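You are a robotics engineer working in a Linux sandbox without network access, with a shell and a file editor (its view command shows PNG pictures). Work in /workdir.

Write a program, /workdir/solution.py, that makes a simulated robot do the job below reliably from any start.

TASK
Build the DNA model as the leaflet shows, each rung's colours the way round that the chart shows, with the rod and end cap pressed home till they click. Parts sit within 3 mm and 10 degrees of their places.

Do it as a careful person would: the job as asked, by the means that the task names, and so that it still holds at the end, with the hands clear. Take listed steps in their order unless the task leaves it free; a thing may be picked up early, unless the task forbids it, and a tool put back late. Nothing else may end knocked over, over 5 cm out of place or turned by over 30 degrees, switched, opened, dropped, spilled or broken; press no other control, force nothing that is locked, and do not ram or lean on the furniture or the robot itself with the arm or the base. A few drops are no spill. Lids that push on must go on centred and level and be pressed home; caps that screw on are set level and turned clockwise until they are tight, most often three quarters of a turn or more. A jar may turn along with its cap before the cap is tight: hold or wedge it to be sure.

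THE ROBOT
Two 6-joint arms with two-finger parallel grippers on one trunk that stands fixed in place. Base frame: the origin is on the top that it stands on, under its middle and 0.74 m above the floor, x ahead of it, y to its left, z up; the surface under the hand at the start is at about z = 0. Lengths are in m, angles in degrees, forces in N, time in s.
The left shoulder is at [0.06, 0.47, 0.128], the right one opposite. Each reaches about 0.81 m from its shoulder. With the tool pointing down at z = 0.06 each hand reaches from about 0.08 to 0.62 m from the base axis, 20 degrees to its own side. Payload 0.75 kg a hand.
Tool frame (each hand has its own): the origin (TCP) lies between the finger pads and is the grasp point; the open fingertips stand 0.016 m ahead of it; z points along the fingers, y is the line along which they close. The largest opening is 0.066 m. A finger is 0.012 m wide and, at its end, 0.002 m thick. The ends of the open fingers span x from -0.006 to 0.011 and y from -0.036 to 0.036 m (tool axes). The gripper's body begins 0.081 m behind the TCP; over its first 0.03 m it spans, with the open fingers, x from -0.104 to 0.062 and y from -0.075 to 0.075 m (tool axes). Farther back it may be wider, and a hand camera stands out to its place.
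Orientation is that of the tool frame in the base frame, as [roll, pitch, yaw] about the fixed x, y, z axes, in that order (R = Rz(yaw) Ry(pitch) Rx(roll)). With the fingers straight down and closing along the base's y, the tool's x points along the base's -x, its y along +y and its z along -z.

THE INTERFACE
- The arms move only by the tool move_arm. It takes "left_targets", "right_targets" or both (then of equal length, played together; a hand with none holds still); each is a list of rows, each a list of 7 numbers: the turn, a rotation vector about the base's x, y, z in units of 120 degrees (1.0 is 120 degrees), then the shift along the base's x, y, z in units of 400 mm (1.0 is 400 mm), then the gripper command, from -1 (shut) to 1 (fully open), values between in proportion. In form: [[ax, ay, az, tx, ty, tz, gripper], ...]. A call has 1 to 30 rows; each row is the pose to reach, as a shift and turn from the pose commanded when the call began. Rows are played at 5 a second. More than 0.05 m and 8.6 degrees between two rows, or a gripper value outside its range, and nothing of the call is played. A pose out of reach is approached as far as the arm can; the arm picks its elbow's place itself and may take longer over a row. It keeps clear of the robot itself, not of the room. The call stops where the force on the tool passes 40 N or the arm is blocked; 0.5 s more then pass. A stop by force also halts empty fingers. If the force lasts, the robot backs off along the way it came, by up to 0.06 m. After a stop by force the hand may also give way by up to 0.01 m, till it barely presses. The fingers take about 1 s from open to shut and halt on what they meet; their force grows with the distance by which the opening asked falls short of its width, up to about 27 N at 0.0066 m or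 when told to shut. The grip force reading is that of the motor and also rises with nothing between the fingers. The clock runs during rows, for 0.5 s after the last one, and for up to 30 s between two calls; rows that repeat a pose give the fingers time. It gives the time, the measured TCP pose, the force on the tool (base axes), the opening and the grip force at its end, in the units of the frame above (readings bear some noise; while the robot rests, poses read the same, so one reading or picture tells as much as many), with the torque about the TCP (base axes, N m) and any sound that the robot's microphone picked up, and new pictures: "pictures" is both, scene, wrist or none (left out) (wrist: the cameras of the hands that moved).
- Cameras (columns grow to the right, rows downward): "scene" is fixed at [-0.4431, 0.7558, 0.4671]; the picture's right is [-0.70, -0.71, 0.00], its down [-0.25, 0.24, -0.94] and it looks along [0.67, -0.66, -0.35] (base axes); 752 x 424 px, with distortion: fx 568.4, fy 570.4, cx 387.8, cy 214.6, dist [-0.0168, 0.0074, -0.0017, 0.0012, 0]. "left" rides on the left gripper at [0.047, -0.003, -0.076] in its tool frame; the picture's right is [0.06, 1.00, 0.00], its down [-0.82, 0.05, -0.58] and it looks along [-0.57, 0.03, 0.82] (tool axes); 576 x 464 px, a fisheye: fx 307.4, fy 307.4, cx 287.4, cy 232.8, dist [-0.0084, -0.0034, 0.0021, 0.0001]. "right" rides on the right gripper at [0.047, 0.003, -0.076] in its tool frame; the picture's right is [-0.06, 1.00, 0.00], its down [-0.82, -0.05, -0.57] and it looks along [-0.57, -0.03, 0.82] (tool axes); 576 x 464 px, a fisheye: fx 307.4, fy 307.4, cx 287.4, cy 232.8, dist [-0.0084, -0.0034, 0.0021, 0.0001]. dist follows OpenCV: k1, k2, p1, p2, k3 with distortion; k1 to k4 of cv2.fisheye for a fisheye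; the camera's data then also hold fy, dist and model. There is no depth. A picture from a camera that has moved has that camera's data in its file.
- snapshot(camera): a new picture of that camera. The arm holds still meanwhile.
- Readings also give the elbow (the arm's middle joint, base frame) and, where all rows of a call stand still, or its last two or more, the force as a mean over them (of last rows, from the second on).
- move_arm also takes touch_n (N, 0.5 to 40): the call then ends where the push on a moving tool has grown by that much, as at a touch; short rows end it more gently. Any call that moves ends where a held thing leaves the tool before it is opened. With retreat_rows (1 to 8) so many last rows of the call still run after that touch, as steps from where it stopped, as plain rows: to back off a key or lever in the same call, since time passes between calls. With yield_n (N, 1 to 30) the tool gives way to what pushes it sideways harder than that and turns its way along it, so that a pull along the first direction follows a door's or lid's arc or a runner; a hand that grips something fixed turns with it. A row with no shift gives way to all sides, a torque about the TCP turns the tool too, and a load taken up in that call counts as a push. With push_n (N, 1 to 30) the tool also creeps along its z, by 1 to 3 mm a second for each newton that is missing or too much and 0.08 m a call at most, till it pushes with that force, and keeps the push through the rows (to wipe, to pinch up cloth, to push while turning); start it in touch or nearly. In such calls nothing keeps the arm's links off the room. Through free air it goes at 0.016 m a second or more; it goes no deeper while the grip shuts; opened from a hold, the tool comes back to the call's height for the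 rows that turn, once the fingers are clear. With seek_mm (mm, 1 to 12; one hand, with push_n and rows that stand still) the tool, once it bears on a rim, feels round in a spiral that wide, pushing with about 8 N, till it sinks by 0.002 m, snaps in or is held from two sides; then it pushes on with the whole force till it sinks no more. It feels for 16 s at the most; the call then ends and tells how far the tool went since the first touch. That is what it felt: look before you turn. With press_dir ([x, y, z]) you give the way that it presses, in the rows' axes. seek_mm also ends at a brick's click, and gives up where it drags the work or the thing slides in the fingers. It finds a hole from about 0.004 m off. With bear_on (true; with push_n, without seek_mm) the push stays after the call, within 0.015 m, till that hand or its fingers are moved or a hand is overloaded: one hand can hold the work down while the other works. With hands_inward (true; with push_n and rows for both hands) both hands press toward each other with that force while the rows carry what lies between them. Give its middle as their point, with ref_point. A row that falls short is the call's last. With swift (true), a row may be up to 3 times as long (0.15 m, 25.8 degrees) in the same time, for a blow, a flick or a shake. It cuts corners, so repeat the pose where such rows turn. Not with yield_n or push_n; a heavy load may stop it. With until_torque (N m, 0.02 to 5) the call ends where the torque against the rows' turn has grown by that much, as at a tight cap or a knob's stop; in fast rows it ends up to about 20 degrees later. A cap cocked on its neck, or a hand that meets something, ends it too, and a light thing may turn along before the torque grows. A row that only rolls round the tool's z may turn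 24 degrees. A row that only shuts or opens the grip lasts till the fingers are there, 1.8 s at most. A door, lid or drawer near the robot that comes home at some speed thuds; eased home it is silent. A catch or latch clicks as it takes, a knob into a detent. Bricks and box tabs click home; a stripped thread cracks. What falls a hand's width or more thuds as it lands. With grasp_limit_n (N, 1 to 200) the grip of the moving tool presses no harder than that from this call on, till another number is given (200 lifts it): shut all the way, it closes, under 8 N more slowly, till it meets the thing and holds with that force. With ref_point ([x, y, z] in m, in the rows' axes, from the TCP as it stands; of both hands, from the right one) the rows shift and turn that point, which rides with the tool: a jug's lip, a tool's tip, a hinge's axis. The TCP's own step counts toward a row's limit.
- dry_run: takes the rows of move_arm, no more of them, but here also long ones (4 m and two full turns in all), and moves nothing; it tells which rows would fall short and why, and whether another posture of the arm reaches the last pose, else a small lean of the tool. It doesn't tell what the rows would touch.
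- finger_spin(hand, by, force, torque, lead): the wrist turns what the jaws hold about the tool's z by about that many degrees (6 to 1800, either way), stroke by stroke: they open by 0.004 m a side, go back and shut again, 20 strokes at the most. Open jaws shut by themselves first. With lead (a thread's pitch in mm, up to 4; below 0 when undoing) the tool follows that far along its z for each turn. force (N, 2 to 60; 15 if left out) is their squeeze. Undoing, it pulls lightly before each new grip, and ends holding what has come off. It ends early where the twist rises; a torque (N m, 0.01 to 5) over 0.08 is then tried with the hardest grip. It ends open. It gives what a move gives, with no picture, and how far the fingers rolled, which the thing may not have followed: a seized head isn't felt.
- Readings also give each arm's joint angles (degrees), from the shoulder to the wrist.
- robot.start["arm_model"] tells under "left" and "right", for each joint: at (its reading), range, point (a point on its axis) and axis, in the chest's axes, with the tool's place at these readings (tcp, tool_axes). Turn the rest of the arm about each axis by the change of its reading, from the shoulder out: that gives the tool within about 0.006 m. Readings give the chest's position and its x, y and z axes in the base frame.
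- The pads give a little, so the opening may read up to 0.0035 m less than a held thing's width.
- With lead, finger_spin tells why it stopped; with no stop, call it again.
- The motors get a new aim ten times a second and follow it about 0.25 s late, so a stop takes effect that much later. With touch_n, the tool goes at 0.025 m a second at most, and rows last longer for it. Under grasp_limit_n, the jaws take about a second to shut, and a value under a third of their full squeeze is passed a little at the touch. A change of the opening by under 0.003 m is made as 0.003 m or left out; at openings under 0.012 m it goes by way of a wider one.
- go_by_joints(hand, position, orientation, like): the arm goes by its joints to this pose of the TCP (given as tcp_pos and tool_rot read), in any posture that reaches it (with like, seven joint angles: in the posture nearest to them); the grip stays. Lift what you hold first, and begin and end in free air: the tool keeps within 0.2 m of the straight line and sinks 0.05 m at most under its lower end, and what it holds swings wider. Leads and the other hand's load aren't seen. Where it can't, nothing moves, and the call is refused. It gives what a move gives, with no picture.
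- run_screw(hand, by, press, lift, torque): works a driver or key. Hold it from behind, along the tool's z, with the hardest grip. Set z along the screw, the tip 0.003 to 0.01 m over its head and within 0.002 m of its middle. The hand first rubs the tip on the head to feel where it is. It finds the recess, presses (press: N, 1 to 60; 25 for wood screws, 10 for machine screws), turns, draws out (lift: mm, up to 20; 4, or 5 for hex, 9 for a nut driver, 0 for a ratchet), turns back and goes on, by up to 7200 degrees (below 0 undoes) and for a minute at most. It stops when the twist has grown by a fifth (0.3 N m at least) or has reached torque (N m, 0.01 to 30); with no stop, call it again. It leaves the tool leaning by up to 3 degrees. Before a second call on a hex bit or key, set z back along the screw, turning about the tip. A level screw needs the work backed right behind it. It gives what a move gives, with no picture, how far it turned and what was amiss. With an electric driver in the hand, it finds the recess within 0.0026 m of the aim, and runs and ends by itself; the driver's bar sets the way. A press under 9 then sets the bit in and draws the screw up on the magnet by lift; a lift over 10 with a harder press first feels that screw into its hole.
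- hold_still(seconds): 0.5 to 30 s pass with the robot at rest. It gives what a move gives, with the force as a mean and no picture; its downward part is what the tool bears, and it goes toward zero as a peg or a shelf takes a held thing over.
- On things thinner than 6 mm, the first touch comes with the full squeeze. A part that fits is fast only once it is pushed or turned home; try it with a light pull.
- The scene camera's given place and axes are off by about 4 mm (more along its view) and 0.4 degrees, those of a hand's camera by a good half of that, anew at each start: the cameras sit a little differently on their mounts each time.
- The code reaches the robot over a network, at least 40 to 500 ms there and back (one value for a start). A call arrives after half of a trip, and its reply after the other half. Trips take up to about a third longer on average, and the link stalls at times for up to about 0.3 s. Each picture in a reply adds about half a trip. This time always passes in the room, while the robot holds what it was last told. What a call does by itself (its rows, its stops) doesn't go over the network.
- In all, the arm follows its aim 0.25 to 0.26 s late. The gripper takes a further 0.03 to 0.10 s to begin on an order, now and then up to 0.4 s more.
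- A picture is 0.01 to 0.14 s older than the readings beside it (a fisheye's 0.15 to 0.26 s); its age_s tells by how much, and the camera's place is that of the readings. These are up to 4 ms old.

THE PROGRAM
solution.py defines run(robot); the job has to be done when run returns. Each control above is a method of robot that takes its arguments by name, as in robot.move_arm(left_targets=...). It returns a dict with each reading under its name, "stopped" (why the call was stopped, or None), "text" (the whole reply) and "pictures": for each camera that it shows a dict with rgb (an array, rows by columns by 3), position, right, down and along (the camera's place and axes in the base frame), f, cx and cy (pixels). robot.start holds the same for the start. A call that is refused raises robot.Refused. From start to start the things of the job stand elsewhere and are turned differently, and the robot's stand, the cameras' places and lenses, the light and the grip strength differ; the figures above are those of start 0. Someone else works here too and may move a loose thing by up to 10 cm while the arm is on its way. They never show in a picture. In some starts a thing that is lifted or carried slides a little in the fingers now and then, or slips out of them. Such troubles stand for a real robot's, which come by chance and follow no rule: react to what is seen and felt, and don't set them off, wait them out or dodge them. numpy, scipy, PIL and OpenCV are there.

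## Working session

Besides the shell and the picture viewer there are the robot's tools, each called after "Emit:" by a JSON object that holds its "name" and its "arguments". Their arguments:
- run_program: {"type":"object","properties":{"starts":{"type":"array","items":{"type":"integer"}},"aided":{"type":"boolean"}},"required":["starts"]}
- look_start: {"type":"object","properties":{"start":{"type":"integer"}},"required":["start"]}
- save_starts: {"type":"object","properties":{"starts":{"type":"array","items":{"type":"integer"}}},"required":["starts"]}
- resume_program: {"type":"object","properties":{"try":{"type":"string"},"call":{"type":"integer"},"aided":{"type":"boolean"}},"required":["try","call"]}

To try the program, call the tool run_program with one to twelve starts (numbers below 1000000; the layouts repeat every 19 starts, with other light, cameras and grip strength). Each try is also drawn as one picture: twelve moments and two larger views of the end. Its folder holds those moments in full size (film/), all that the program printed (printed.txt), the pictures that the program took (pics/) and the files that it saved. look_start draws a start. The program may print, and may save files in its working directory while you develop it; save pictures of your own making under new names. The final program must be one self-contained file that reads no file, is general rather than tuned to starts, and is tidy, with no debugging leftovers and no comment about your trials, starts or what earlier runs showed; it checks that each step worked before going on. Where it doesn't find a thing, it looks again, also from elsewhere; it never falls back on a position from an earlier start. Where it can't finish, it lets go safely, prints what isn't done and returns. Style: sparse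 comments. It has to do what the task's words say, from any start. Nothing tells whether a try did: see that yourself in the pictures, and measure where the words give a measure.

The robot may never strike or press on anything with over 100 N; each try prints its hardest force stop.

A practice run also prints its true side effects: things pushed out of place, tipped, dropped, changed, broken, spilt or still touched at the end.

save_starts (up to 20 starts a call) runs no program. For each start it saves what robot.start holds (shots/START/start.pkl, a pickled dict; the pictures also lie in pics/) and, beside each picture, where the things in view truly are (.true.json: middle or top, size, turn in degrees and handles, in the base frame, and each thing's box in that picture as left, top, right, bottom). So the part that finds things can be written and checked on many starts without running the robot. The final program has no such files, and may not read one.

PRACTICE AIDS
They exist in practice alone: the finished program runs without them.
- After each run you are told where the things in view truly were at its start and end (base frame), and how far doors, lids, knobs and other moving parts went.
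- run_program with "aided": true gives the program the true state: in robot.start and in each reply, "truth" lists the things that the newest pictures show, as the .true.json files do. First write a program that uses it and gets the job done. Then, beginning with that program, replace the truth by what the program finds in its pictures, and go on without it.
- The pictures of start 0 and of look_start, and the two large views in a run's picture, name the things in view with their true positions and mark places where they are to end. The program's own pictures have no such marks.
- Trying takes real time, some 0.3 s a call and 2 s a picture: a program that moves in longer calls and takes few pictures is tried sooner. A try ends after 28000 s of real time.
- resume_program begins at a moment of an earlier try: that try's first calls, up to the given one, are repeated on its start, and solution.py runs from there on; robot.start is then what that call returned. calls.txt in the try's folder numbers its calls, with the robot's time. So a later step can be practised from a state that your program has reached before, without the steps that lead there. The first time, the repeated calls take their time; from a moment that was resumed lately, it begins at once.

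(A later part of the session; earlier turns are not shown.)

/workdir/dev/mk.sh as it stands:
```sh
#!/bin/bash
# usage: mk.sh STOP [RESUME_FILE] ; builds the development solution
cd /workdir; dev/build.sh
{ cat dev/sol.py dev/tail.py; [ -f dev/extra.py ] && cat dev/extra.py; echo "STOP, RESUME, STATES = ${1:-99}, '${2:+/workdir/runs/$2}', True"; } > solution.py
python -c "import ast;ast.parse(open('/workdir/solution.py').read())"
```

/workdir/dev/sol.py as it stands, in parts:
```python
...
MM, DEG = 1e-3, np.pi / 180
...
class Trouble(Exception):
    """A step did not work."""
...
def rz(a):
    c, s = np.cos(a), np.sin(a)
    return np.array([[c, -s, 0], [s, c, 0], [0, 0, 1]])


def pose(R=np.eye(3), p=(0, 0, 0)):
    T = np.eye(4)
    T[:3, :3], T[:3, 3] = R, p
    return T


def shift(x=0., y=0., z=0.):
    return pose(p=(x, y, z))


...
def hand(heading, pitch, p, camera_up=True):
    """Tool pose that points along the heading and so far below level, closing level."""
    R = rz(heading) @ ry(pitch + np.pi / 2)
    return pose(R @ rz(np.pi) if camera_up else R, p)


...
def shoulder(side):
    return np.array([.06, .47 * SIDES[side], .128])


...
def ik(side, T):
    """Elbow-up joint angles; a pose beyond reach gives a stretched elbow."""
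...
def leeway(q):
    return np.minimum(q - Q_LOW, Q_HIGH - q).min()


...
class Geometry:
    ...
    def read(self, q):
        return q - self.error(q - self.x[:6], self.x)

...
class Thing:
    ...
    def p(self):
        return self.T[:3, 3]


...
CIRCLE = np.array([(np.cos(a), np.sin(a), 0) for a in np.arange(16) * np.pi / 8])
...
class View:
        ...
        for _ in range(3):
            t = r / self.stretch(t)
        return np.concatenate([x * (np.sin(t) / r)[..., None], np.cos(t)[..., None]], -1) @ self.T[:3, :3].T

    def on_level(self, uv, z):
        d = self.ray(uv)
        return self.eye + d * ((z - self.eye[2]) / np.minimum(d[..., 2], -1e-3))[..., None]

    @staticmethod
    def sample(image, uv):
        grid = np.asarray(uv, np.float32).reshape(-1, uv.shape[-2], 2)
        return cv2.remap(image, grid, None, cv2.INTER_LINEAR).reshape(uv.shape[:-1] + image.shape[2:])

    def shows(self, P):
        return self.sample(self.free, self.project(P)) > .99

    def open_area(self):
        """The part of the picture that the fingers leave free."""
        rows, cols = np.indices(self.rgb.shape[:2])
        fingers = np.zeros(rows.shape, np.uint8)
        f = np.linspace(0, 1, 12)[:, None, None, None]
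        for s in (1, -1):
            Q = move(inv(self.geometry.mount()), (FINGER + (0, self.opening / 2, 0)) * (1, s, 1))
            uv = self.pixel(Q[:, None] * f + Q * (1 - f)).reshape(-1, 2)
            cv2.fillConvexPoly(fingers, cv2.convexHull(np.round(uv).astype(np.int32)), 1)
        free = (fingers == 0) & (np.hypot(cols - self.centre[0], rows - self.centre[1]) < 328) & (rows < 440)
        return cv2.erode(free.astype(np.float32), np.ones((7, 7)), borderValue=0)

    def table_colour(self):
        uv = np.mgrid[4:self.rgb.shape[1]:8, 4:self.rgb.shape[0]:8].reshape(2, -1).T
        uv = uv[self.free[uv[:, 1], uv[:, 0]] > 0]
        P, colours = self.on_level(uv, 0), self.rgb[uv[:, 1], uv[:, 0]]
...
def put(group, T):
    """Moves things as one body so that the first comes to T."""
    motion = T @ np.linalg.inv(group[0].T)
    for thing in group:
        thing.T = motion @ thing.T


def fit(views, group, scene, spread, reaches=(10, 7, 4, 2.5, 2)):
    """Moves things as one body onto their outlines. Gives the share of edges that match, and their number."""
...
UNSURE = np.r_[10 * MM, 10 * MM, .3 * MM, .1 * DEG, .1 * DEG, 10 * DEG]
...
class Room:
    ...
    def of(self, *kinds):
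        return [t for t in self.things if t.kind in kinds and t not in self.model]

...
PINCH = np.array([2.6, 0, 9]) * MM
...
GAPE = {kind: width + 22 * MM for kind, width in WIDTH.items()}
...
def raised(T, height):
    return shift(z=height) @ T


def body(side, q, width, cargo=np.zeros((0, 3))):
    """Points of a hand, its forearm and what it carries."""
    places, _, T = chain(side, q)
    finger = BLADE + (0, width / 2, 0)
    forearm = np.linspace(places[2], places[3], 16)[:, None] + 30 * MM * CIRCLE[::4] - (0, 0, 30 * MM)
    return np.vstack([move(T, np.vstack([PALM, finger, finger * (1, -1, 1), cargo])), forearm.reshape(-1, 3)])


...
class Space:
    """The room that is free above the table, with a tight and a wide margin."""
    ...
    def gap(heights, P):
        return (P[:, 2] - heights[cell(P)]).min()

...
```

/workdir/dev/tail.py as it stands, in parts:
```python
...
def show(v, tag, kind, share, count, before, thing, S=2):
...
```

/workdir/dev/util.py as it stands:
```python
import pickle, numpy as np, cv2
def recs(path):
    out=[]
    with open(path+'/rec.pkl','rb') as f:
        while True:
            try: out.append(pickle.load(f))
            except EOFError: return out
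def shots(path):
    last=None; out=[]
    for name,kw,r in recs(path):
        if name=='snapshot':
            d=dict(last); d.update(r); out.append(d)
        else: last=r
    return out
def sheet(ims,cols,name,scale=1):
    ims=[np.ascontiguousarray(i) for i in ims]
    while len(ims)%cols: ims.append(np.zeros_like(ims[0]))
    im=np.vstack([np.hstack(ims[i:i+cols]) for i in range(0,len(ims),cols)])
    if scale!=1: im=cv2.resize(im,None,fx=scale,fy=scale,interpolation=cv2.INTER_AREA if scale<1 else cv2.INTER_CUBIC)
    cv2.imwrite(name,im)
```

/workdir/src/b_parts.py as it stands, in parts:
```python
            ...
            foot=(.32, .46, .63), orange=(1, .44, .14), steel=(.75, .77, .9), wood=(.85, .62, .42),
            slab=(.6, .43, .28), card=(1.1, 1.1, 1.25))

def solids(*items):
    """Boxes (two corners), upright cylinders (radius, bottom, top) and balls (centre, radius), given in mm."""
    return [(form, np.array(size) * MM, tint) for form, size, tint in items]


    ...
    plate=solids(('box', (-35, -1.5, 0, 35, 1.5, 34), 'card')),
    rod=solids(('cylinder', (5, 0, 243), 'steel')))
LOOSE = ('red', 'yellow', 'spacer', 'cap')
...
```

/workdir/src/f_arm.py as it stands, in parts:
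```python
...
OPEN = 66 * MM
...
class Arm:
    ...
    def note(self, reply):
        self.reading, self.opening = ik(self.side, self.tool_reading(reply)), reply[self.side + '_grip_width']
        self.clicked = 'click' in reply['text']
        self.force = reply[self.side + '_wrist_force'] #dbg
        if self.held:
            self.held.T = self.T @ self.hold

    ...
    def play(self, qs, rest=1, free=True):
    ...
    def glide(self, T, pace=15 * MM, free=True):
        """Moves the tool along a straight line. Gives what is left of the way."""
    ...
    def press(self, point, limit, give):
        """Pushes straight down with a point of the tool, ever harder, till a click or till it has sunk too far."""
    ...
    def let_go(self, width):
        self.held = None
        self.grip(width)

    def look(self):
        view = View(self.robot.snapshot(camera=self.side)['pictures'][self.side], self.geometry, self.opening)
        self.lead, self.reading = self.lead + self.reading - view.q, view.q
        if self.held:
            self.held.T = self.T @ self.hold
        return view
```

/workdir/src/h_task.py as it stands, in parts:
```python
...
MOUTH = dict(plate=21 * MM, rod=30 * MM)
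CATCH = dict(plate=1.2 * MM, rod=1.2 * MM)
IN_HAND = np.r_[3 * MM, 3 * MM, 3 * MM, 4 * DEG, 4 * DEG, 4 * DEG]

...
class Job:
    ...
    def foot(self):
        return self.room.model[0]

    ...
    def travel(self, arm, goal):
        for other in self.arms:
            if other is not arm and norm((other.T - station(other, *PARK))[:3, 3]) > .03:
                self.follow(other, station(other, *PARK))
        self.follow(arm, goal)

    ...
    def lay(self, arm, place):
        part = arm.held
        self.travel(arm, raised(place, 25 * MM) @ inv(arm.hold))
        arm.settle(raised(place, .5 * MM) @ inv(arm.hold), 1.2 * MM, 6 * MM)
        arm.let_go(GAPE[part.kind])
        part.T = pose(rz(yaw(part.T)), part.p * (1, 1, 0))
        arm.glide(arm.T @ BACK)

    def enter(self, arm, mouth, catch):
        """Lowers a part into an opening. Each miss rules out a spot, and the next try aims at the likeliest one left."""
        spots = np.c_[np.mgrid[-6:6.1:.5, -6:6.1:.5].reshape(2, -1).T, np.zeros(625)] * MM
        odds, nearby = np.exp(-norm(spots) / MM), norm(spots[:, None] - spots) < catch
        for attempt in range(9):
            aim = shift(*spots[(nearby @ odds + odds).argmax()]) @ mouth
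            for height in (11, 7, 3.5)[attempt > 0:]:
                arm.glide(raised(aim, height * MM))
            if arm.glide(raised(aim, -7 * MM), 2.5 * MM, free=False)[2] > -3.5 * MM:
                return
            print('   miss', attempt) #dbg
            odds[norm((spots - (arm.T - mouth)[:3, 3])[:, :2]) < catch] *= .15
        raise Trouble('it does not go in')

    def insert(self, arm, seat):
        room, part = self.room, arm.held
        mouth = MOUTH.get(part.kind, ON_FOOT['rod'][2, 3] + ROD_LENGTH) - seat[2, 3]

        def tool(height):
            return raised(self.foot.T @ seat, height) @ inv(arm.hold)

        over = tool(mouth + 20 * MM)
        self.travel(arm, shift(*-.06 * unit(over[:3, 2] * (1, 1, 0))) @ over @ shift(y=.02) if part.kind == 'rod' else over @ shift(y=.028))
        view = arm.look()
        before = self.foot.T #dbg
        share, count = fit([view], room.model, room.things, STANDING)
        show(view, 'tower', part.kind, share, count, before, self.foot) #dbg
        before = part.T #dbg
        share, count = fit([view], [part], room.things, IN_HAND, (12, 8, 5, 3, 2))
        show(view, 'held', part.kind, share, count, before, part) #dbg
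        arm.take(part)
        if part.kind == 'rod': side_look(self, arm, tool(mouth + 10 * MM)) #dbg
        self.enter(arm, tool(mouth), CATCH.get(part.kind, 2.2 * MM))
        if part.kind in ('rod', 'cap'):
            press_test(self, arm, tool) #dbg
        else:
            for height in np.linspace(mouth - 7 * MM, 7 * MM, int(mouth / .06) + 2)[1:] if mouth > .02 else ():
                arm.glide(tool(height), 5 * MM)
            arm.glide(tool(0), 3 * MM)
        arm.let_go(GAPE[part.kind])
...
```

```bash
cd /workdir; cat runs/012_start2/printed.txt | cut -c1-260; ls runs/012_start2/pics | grep png
```

```text
STEP 1 rod after call 74 t 128
  plan rod ends 15 merit 20
  move rod right (0, 44, 0, True) [ 0.427 -0.417  0.008] [ 0.243 -0.005  0.011] True
   glide right 2 [-0.1 -0.1 -0.2] 0.18 [ 2.9  3.3 -0.7] [-0.27 -0.52  0.32 -0.06 -0.1   0.1 ]
   77 pick rod share 0.69 96 [ 1.   1.   0.2  0.  -0.   0.2]
   glide right 46 [-0.6  0.4  1.9] 0.34 [-0.3  0.2  2.1] [-0.18  0.43  0.33 -0.12  0.03  0.2 ]
   glide right 13 [1.2 0.4 1. ] 0.39 [-0.6 -0.1  2.2] [-0.27  0.55  0.23 -0.13 -0.1   0.2 ]
   glide right 2 [-0.6  0.2  0.2] 0.15 [-2.9 -0.9  1.3] [-0.19  0.49 -0.33 -0.01  0.04  0.1 ]
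   opening 0.0087 [ 0.5 -0.6  0.6  0.2  0.1  0.1]
   glide right 35 [1.5 1.  0.8] 0.34 [ 0.2  0.8 -4.4] [-0.16 -0.46 -0.33  0.13  0.1  -0.2 ]
   glide right 1 [-1.  -0.5 -0.4] 0.27 [ 0.7  3.5 -2. ] [ 0.27 -0.59  0.33 -0.04  0.03  0.2 ]
   85 tower rod share 0.75 92 [ 1.2 -0.4 -0.5 -0.   0.  -0.1]
   85 held rod share 0.88 21 [ 2.  -0.2  0.7  0.4 -1.2 -0. ]
   glide right 61 [0.2 0.9 0.3] 0.24 [-1.5 -4.7 -0.4] [-0.23  0.68 -0.33  0.04  0.01 -0.08]
   glide left 27 [ 0.6 -1.1  1.6] 0.32 [-0.2 -0.1  2.6] [ 0.24  0.53  0.26 -0.11 -0.09  0.2 ]
   glide right 2 [-0.5 -0.6 -0.5] 0.1 [-0.1 -1.8  0.5] [ 0.27  0.6  -0.22 -0.09  0.04  0.07]
   glide right 5 [-0.1 -1.1 -0.9] 0.32 [1.3 1.9 1.7] [ 0.27  0.68  0.33 -0.13 -0.    0.18]
   glide right 5 [ 0.   0.2 -0.6] 0.25 [-0.1 -0.1  1.2] [ 0.27  0.68  0.27 -0.07  0.1   0.13]
   glide right 11 [-0.3 -1.9 -7.3] 1.05 [ 1.  -0.6  8.5] [ 0.12  1.31  0.49  0.64 -0.32  0.01]
   miss 0
   glide right 7 [0.5 1.9 1.1] 0.45 [ 0.7  0.8 -3.5] [-0.27 -0.65 -0.33  0.13 -0.02 -0.16]
   glide right 3 [ 0.6 -0.6  0.5] 0.2 [-1.3 -4.1  0.7] [-0.27  0.65 -0.26 -0.13 -0.06  0.2 ]
   glide right 10 [-1.5 -2.9 -7.2] 0.75 [-1.8 -0.8  6.4] [-0.16  1.13  0.99 -0.58 -0.24  0.84]
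   miss 1
   glide right 8 [-0.7  0.3 -0.4] 0.51 [-0.1  0.5 -3.9] [ 0.27 -0.65 -0.33  0.09  0.1  -0.2 ]
   glide right 4 [ 0.1 -1.4 -0.4] 0.37 [ 0.2 -0.9  0.9] [ 0.25  0.63  0.33 -0.11 -0.07  0.2 ]
   glide right 11 [-0.6 -2.5 -7.3] 0.76 [-1.5 -1.3  7.4] [ 0.19  1.23  0.82 -0.27 -0.37  0.76]
   miss 2
   glide right 7 [0.4 1.2 0.5] 0.35 [ 0.3  0.2 -3.7] [ 0.08 -0.67 -0.33  0.02 -0.05 -0.15]
   glide right 3 [ 0.7 -0.8 -0.3] 0.15 [ 0.  -0.3  1.2] [-0.27  0.67  0.33 -0.13 -0.09  0.2 ]
   glide right 11 [-0.9 -2.9 -7.3] 0.88 [-1.3 -0.7  8.2] [-0.29  1.18  0.83 -0.02 -0.25  0.63]
   miss 3
   glide right 7 [-0.1  1.2  1.6] 0.26 [-0.9 -0.6 -3.8] [-0.27 -0.68 -0.33  0.13  0.05 -0.2 ]
   glide right 2 [-0.1 -1.4 -1.7] 0.47 [-0.6 -2.6  0.2] [-0.27  0.68 -0.2   0.05 -0.07 -0.03]
   glide right 12 [-3.4 -1.7 -4.3] 0.55 [0.7 2.3 3.8] [ 0.11  0.88  0.75 -0.    0.03  0.65]
   miss 4
   glide right 10 [-0.5  0.8 -0.4] 0.19 [ 0.4 -0.4 -3.2] [ 0.27 -0.6  -0.33  0.05  0.1  -0.06]
   glide right 4 [ 0.2 -0.7  0.2] 0.15 [-0.9 -4.2 -0.2] [ 0.23  0.61 -0.11 -0.13 -0.1   0.2 ]
   glide right 10 [-0.8 -3.  -7.1] 0.8 [-0.9 -1.8  5.9] [-0.36  1.08  0.98 -0.27 -0.51  1.03]
   miss 5
   glide right 8 [-0.5 -0.5 -1.2] 0.15 [-0.9 -1.1 -4.3] [-0.27 -0.67 -0.25  0.1   0.02 -0.15]
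   glide right 5 [-0.3 -0.7 -2.9] 0.38 [-0.8  1.1  2.4] [-0.23  0.68  0.33 -0.12 -0.06  0.2 ]
   glide right 13 [-1.4 -0.4  0.8] 0.23 [1.1 1.2 0.1] [-0.07  0.45  0.54 -0.22 -0.12  0.55]
   glide right 8 [-1.2 -0.4  0.3] 0.44 [ 1.  -0.8  2.6] [ 0.38  0.46  0.74 -0.88 -0.39  1.24]
   press 3 [-0.  -0.1 -0.2] [-0.2 -0.1  0.2] [ 1.  -1.4  6.7] lead [-0.01  1.02  0.54  0.43 -0.03  0.15] tq [-0.   1.5  1.   0.2 -0.  -0. ] False
   press 6 [ 0.1  0.  -0.2] [-0.  -0.   0.1] [-0.9 -2.7 12.1] lead [ 0.02  1.41  0.78  0.7  -0.    0.28] tq [-0.   2.9  2.1  0.4 -0.  -0. ] False
   REPLY 116 {'heard': 'snap'}
   press 9 [ 0.1 -0.7 -1.3] [-0.1  0.2 -0.3] [ 1.1 -0.5 13. ] lead [ 0.01  1.65  1.06  0.66 -0.22  0.25] tq [-0.   4.4  3.1  0.7 -0.1 -0. ] False
   press 12 [ 0.2 -0.7 -1.5] [ 0.1 -0.1 -0.3] [-1.  -2.7 18.4] lead [-0.06  2.13  1.2   1.28 -0.47 -0.33] tq [-0.   5.9  4.1  0.9 -0.1 -0. ] False
   press 15 [ 0.3 -0.8 -1.7] [ 0.  -0.1 -0.2] [-0.6 -4.2 19.1] lead [-0.05  2.52  1.37  1.64 -0.57 -0.5 ] tq [-0.   7.3  5.2  1.1 -0.1 -0. ] False
   press 18 [ 0.2 -0.8 -3.1] [-0.1  0.2 -0.2] [-0.3 -2.7 19.8] lead [-0.    2.76  1.61  1.58 -0.63 -0.34] tq [-0.   8.8  6.2  1.3 -0.2 -0. ] False
   press 21 [  0.3  -1.  -10.6] [-0.3  0.7 -0.5] [ 1.3  0.2 20.9] lead [ 0.14  2.43  1.93  1.43 -0.48 -0.61] tq [-0.  10.3  7.2  1.6 -0.2 -0. ] False
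clicked False
   glide right 60 [ 0.2 -1.4  0.6] 0.25 [ 0.5  3.5 -0.5] [ 0.21 -0.63  0.33  0.12 -0.04 -0.2 ]
   126 rod rod share 0.69 180 [0. 0. 0. 0. 0. 0.]
[{'name': 'centre rod', 'centre': [0.239, -0.009, 0.134], 'size': [0.01, 0.01, 0.243], 'yaw': -17.0, 'tilt': 0, 'foot_top_z': [0.012, 0.255]}]
(1.48352986419518, 40, 70)
   glide left 30 [-0.1 -1.1 -0.3] 0.45 [ 0.4  0.  -3. ] [ 0.04 -0.48 -0.33 -0.13  0.07  0.15]
   glide left 2 [-0.8 -0.1  0.7] 0.35 [-1.3 -1.  -2.4] [ 0.23  0.38 -0.33  0.13  0.1   0.2 ]
   glide right 210 [1.5 1.6 2.8] 0.22 [-0.6 -4.8 -3.7] [-0.09  0.6  -0.33  0.13  0.1  -0.2 ]
   glide right 2 [ 0.  -1.  -3.1] 0.5 [3.3 5.7 3.1] [-0.2  -0.73  0.33 -0.13 -0.1   0.16]
   134 tower rod share 0.69 132 [ 0.3 -1.8  1.8 -0.   0.   0.1]
[{'name': 'centre rod', 'centre': [0.239, -0.009, 0.134], 'size': [0.01, 0.01, 0.243], 'yaw': -17.0, 'tilt': 0, 'foot_top_z': [0.012, 0.255]}]
   glide right 22 [-0.9 -0.5  1.5] 0.25 [-0.6 -1.1 -0.2] [ 0.27  0.63 -0.24 -0.09  0.05  0.18]
   glide right 6 [ 0.8  0.5 -1.6] 0.38 [3.2 6.8 3. ] [ 0.27 -0.63  0.26  0.04 -0.06 -0.2 ]
   glide right 2 [-0.1  0.7  0.8] 0.34 [-1.7 -5.  -2. ] [ 0.22  0.75 -0.33 -0.03  0.1  -0.11]
   glide right 1 [ 0.8 -0.1  1.4] 0.3 [-2.1 -3.4 -2.1] [ 0.14  0.72 -0.33  0.12  0.1   0.2 ]
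   glide right 2 [ 0.7 -0.7 -0.2] 0.34 [-2.8 -7.  -4. ] [ 0.05  0.55 -0.21  0.08 -0.09  0.2 ]
   glide right 1 [ 0.9 -0.9 -0.6] 0.18 [3.7 6.3 2.2] [-0.27 -0.75  0.33  0.01 -0.1   0.08]
   glide right 12 [ 0.1  0.3 -3.8] 0.67 [3.  6.6 4.5] [-0.12 -0.44  0.46 -0.23 -0.05 -0.48]
   press 3 [ 0.5 -0.3 -0.4] [-0.   0.2 -0.2] [-0.4 -0.6  5.6] lead [ 0.12  1.08  0.52 -0.33  0.22 -0.06] tq [-0.   1.5  1.  -0.2  0.2  0. ] False
   press 6 [ 0.6 -0.1 -0.5] [ 0.1  0.2 -0.2] [-0.2  0.5 11.5] lead [ 0.23  1.4   0.84 -0.7   0.4  -0.1 ] tq [-0.   3.   2.1 -0.3  0.3  0. ] False
   press 9 [ 0.6 -0.3 -0.5] [ 0.   0.1 -0.2] [-0.3 -0.7 12.8] lead [ 0.29  1.77  1.07 -0.9   0.61 -0.19] tq [-0.   4.5  3.1 -0.5  0.5  0. ] False
   press 12 [ 0.6 -0.2 -0.5] [ 0.   0.1 -0.2] [ 0.8  1.9 16.6] lead [ 0.35  2.11  1.34 -1.11  0.79 -0.27] tq [-0.   5.9  4.1 -0.6  0.6  0. ] False
   press 15 [ 0.6 -0.5 -0.6] [-0.2 -0.1 -0.1] [ 1.5  3.5 21.1] lead [ 0.34  2.45  1.62 -1.11  0.87 -0.33] tq [-0.   7.4  5.2 -0.8  0.8  0. ] False
   press 18 [ 0.6 -0.5 -0.6] [-0.1 -0.2 -0.1] [ 1.6  3.3 23.9] lead [ 0.32  2.84  1.87 -1.09  1.03 -0.43] tq [-0.   8.9  6.2 -0.9  0.9  0. ] False
   press 21 [ 0.6 -0.5 -0.5] [-0.2 -0.1 -0.1] [ 0.7  1.4 24.5] lead [ 0.34  3.16  2.22 -1.18  1.07 -0.5 ] tq [-0.  10.4  7.2 -1.1  1.1  0. ] False
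   press 24 [ 0.7 -0.6  0.1] [-0.2 -0.1 -0.1] [ 0.7  0.1 27.7] lead [ 0.37  3.48  2.64 -1.24  1.05 -0.58] tq [-0.  11.9  8.3 -1.2  1.3  0. ] False
   press 27 [ 0.7 -0.6 -0. ] [-0.1 -0.2 -0. ] [ 1.6  4.3 33.9] lead [ 0.37  3.91  2.67 -1.25  1.36 -0.52] tq [-0.  13.4  9.3 -1.4  1.4  0. ] False
   press 30 [ 0.7 -0.6 -0. ] [-0.1 -0.2  0.2] [ 1.7  2.4 32.9] lead [ 0.4   4.25  3.   -1.32  1.42 -0.32] tq [-0.  14.8 10.3 -1.5  1.6  0. ] False
   press 33 [ 0.8 -0.7 -0. ] [-0.1 -0.2  0.2] [ 2.4  3.7 39. ] lead [ 0.44  4.61  3.26 -1.38  1.51 -0.16] tq [-0.  16.3 11.4 -1.7  1.7  0. ] False
clicked False
   glide right 30 [0.8 1.1 2.5] 0.43 [-3.8 -6.3 -4.3] [-0.08  0.75 -0.33  0.02  0.1   0.2 ]
[{'name': 'centre rod', 'centre': [0.239, -0.009, 0.134], 'size': [0.01, 0.01, 0.243], 'yaw': -17.0, 'tilt': 0, 'foot_top_z': [0.012, 0.255]}]
092_right.png
095_right.png
105_right.png
110_left.png
137_left.png
146_left.png
147_right.png
151_right.png
160_right.png
169_right.png
171_right.png
185_right.png
187_right.png
```

```bash
cd /workdir/dev; python - <<'E'
from util import *
R=recs('../runs/012_start2')
ims=[r['pictures'] for n,k,r in R if n=='snapshot']
L=[p['left']['rgb'][:,:,::-1] for p in ims if 'left' in p]
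print(len(L))
cv2.imwrite('/tmp/b.png',L[0])
sheet([l[100:260,220:360] for l in L],3,'/tmp/a.png',3.4)
E
```

```text
3
```

View /tmp/a.png

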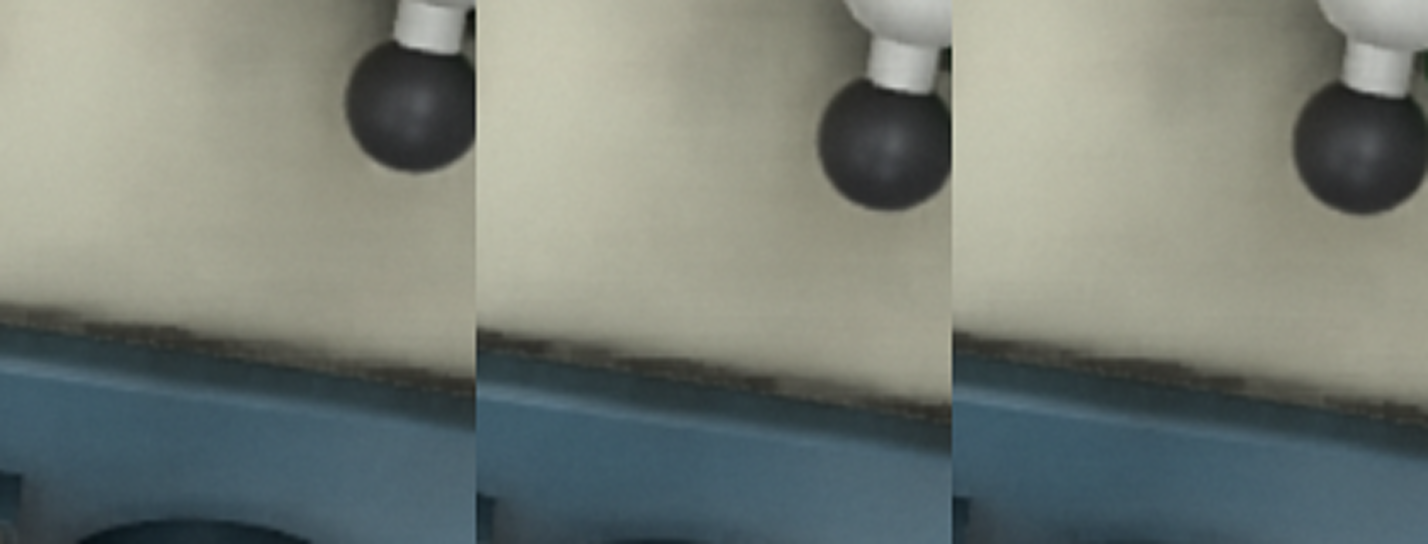

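View /workdir/runs/012_start2/ov085_held.jpg

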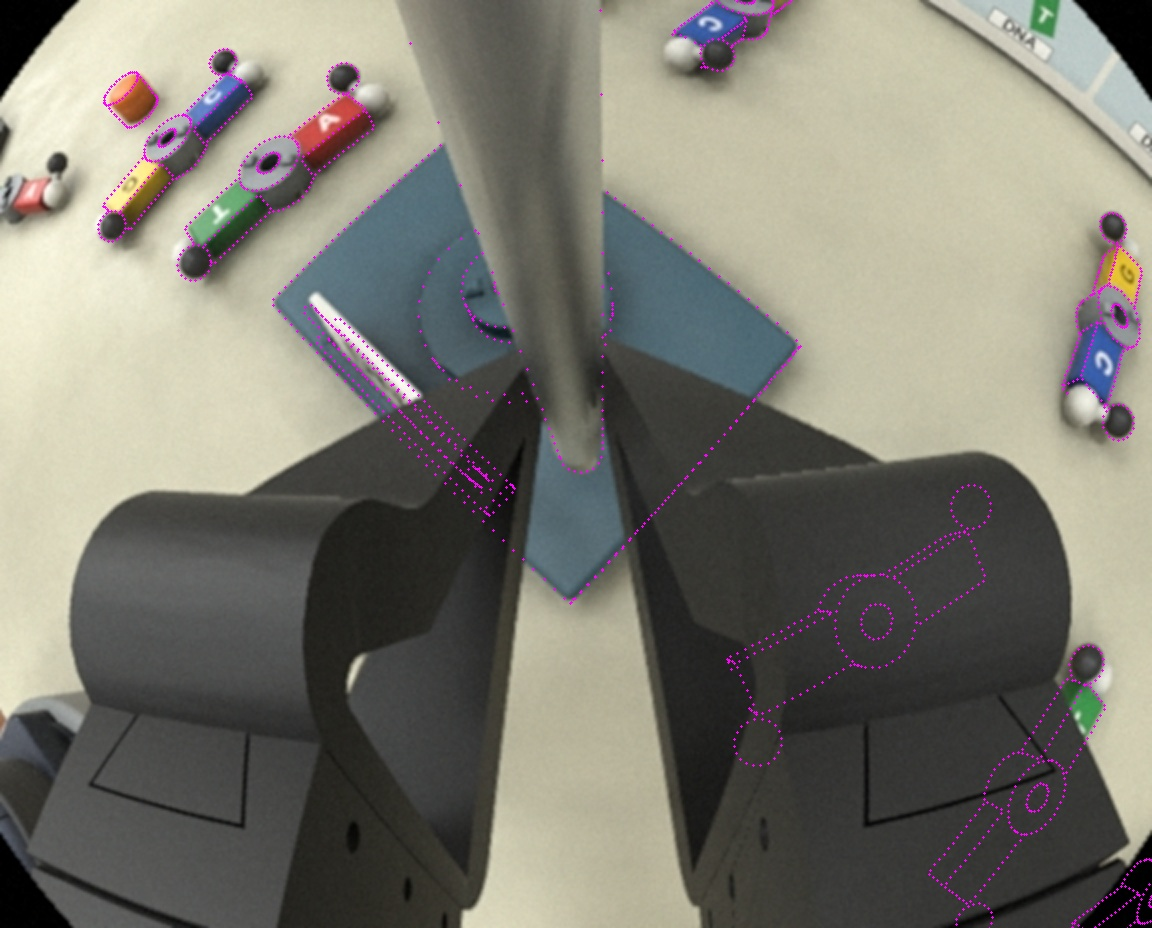

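```bash
cd /workdir/dev; python - <<'E'
from util import *
R=recs('../runs/012_start2')
ims=[r['pictures'] for n,k,r in R if n=='snapshot']
L=[p['left']['rgb'][:,:,::-1] for p in ims if 'left' in p]
f=lambda a:(255*np.clip(a/170,0,1)**.7).astype(np.uint8)
sheet([f(l[235:415,205:325]) for l in L],3,'/tmp/a.png',4)
E
```

```text
(no output)
```

View /tmp/a.png

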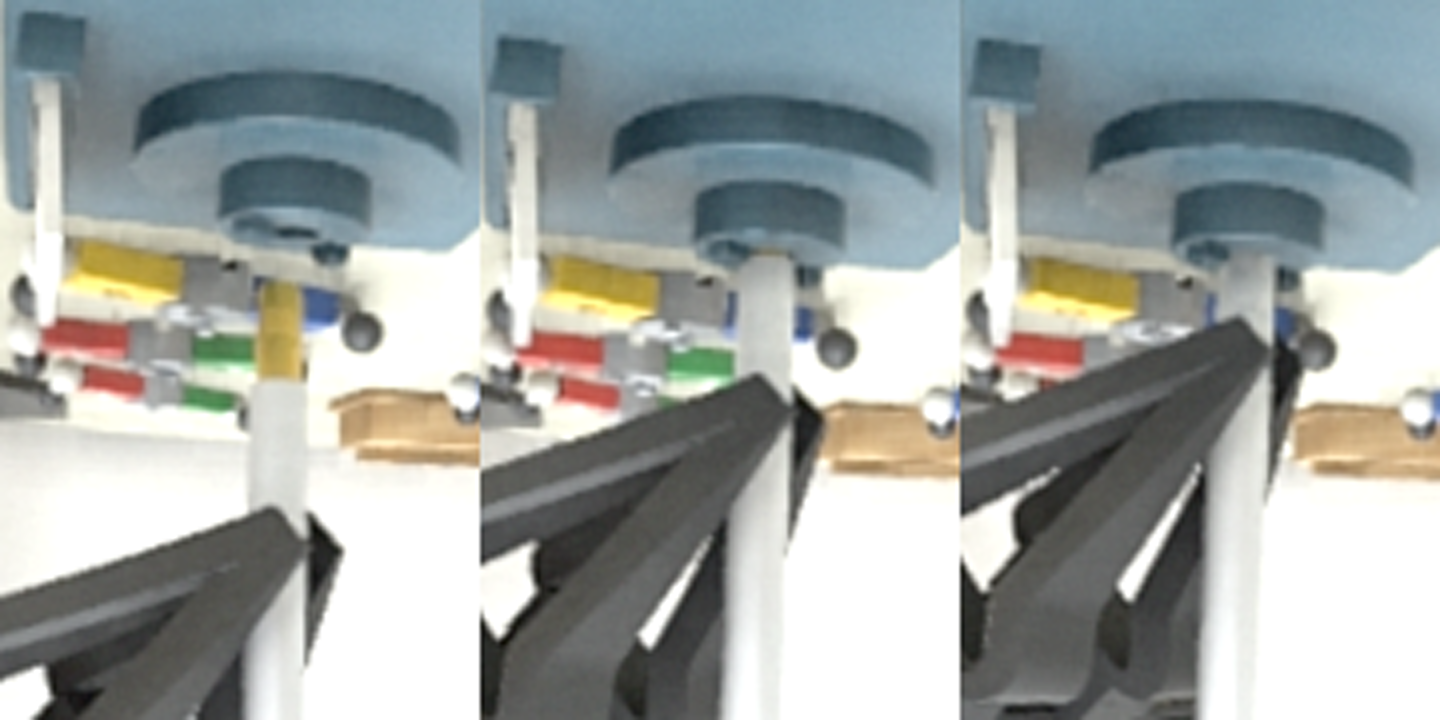

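```bash
cd /workdir; python - <<'E'
p='src/b_parts.py'; s=open(p).read()
s=s.replace("rod=solids(('cylinder', (5, 0, 243), 'steel')))","rod=solids(('cylinder', (3.9, 1, 18), 'brass'), ('cylinder', (5, 18, 243), 'steel')))")
s=s.replace("slab=(.6, .43, .28),","slab=(.6, .43, .28), brass=(.9, .72, .3),")
open(p,'w').write(s)
p='src/f_arm.py'; s=open(p).read()
s=s.replace("self.clicked = 'click' in reply['text']","self.clicked = any(sound in str(reply.get('heard')) for sound in ('snap', 'click'))")
open(p,'w').write(s)
p='src/h_task.py'; s=open(p).read()
a=s.index("    def enter("); b=s.index("    def insert(")
s=s[:a]+'''    @staticmethod
    def enter(arm, mouth):
        """Lowers a part into an opening; if it stands on the rim, stirs it lightly till it drops in."""
        for height in (11, 7, 3.5):
            arm.glide(raised(mouth, height * MM))
        inside = raised(mouth, -7 * MM)
        arm.glide(inside, 2.5 * MM, free=False)
        for radius in (1.5, 2.5, 4, 5.5):
            if (arm.T - inside)[2, 3] < 3.5 * MM:
                break
            print('   stir', radius, ((arm.T - inside)[:3, 3] / MM).round(1)) #dbg
            arm.play([ik(arm.side, shift(*p) @ inside) for p in CIRCLE * radius * MM], free=False)
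        print('   entered', ((arm.T - inside)[:3, 3] / MM).round(1)) #dbg
        return (arm.T - inside)[2, 3] < 3.5 * MM

'''+s[b:]
a=s.index("        if part.kind == 'rod': side_look"); b=s.index("        arm.let_go(GAPE[part.kind])\n        part.T = self.foot.T @ seat")
s=s[:a]+'''        if not self.enter(arm, tool(mouth)):
            raise Trouble('it does not go in')
        put(room.model, shift(*(arm.T - tool(0))[:2, 3]) @ self.foot.T)
        for height in np.linspace(mouth - 7 * MM, 7 * MM, int(mouth / .06) + 2)[1:] if mouth > .02 else ():
            arm.glide(tool(height), 5 * MM)
        arm.glide(tool(0), 3 * MM)
        if part.kind in ('rod', 'cap'):
            print('clicked', arm.press(PINCH, 30, 5 * MM))
'''+s[b:]
s=s.replace("CATCH = dict(plate=1.2 * MM, rod=1.2 * MM)\n","")
open(p,'w').write(s)
E
cat > dev/extra.py <<'E'
_mount = Job.mount
def mount(job, kind, seat):
    if kind == 'spacer':
        part = job.room.of('spacer')[0]; arm = job.arms[0]
        rad = np.arctan2(*(part.p - shoulder(arm.side))[1::-1]); sp = Space(job.room)
        for a, p, d, z, up in [(a, 40, -.005, .056, False) for a in (0, 45, -45, 80, -80)] + [(0, 48, .04, .06, True), (0, 48, .08, .055, True)]:
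            h = rad + a * DEG; T = hand(h, p * DEG, part.p + (-d * np.cos(h), -d * np.sin(h), z), up)
            q = ik(arm.side, T)
            print('view', a, leeway(q) / DEG, sp.gap(sp.wide, body(arm.side, q, OPEN)))
            if leeway(q) > 0 and sp.gap(sp.wide, body(arm.side, q, OPEN)) > .012:
                try: job.travel(arm, T)
                except Trouble as e: print(e); continue
                v = arm.look(); b = part.T; show(v, 'spacer', kind, *fit([v], [part], job.room.things, UNSURE), b, part)
        t = [t for t in arm.robot.truth if 'spacer' in t['name']]; print(t)
        part.T = pose(rz(t[0]['yaw'] * DEG), part.p)
    _mount(job, kind, seat)
Job.mount = mount
E
dev/mk.sh 6
```

```text
(no output)
```

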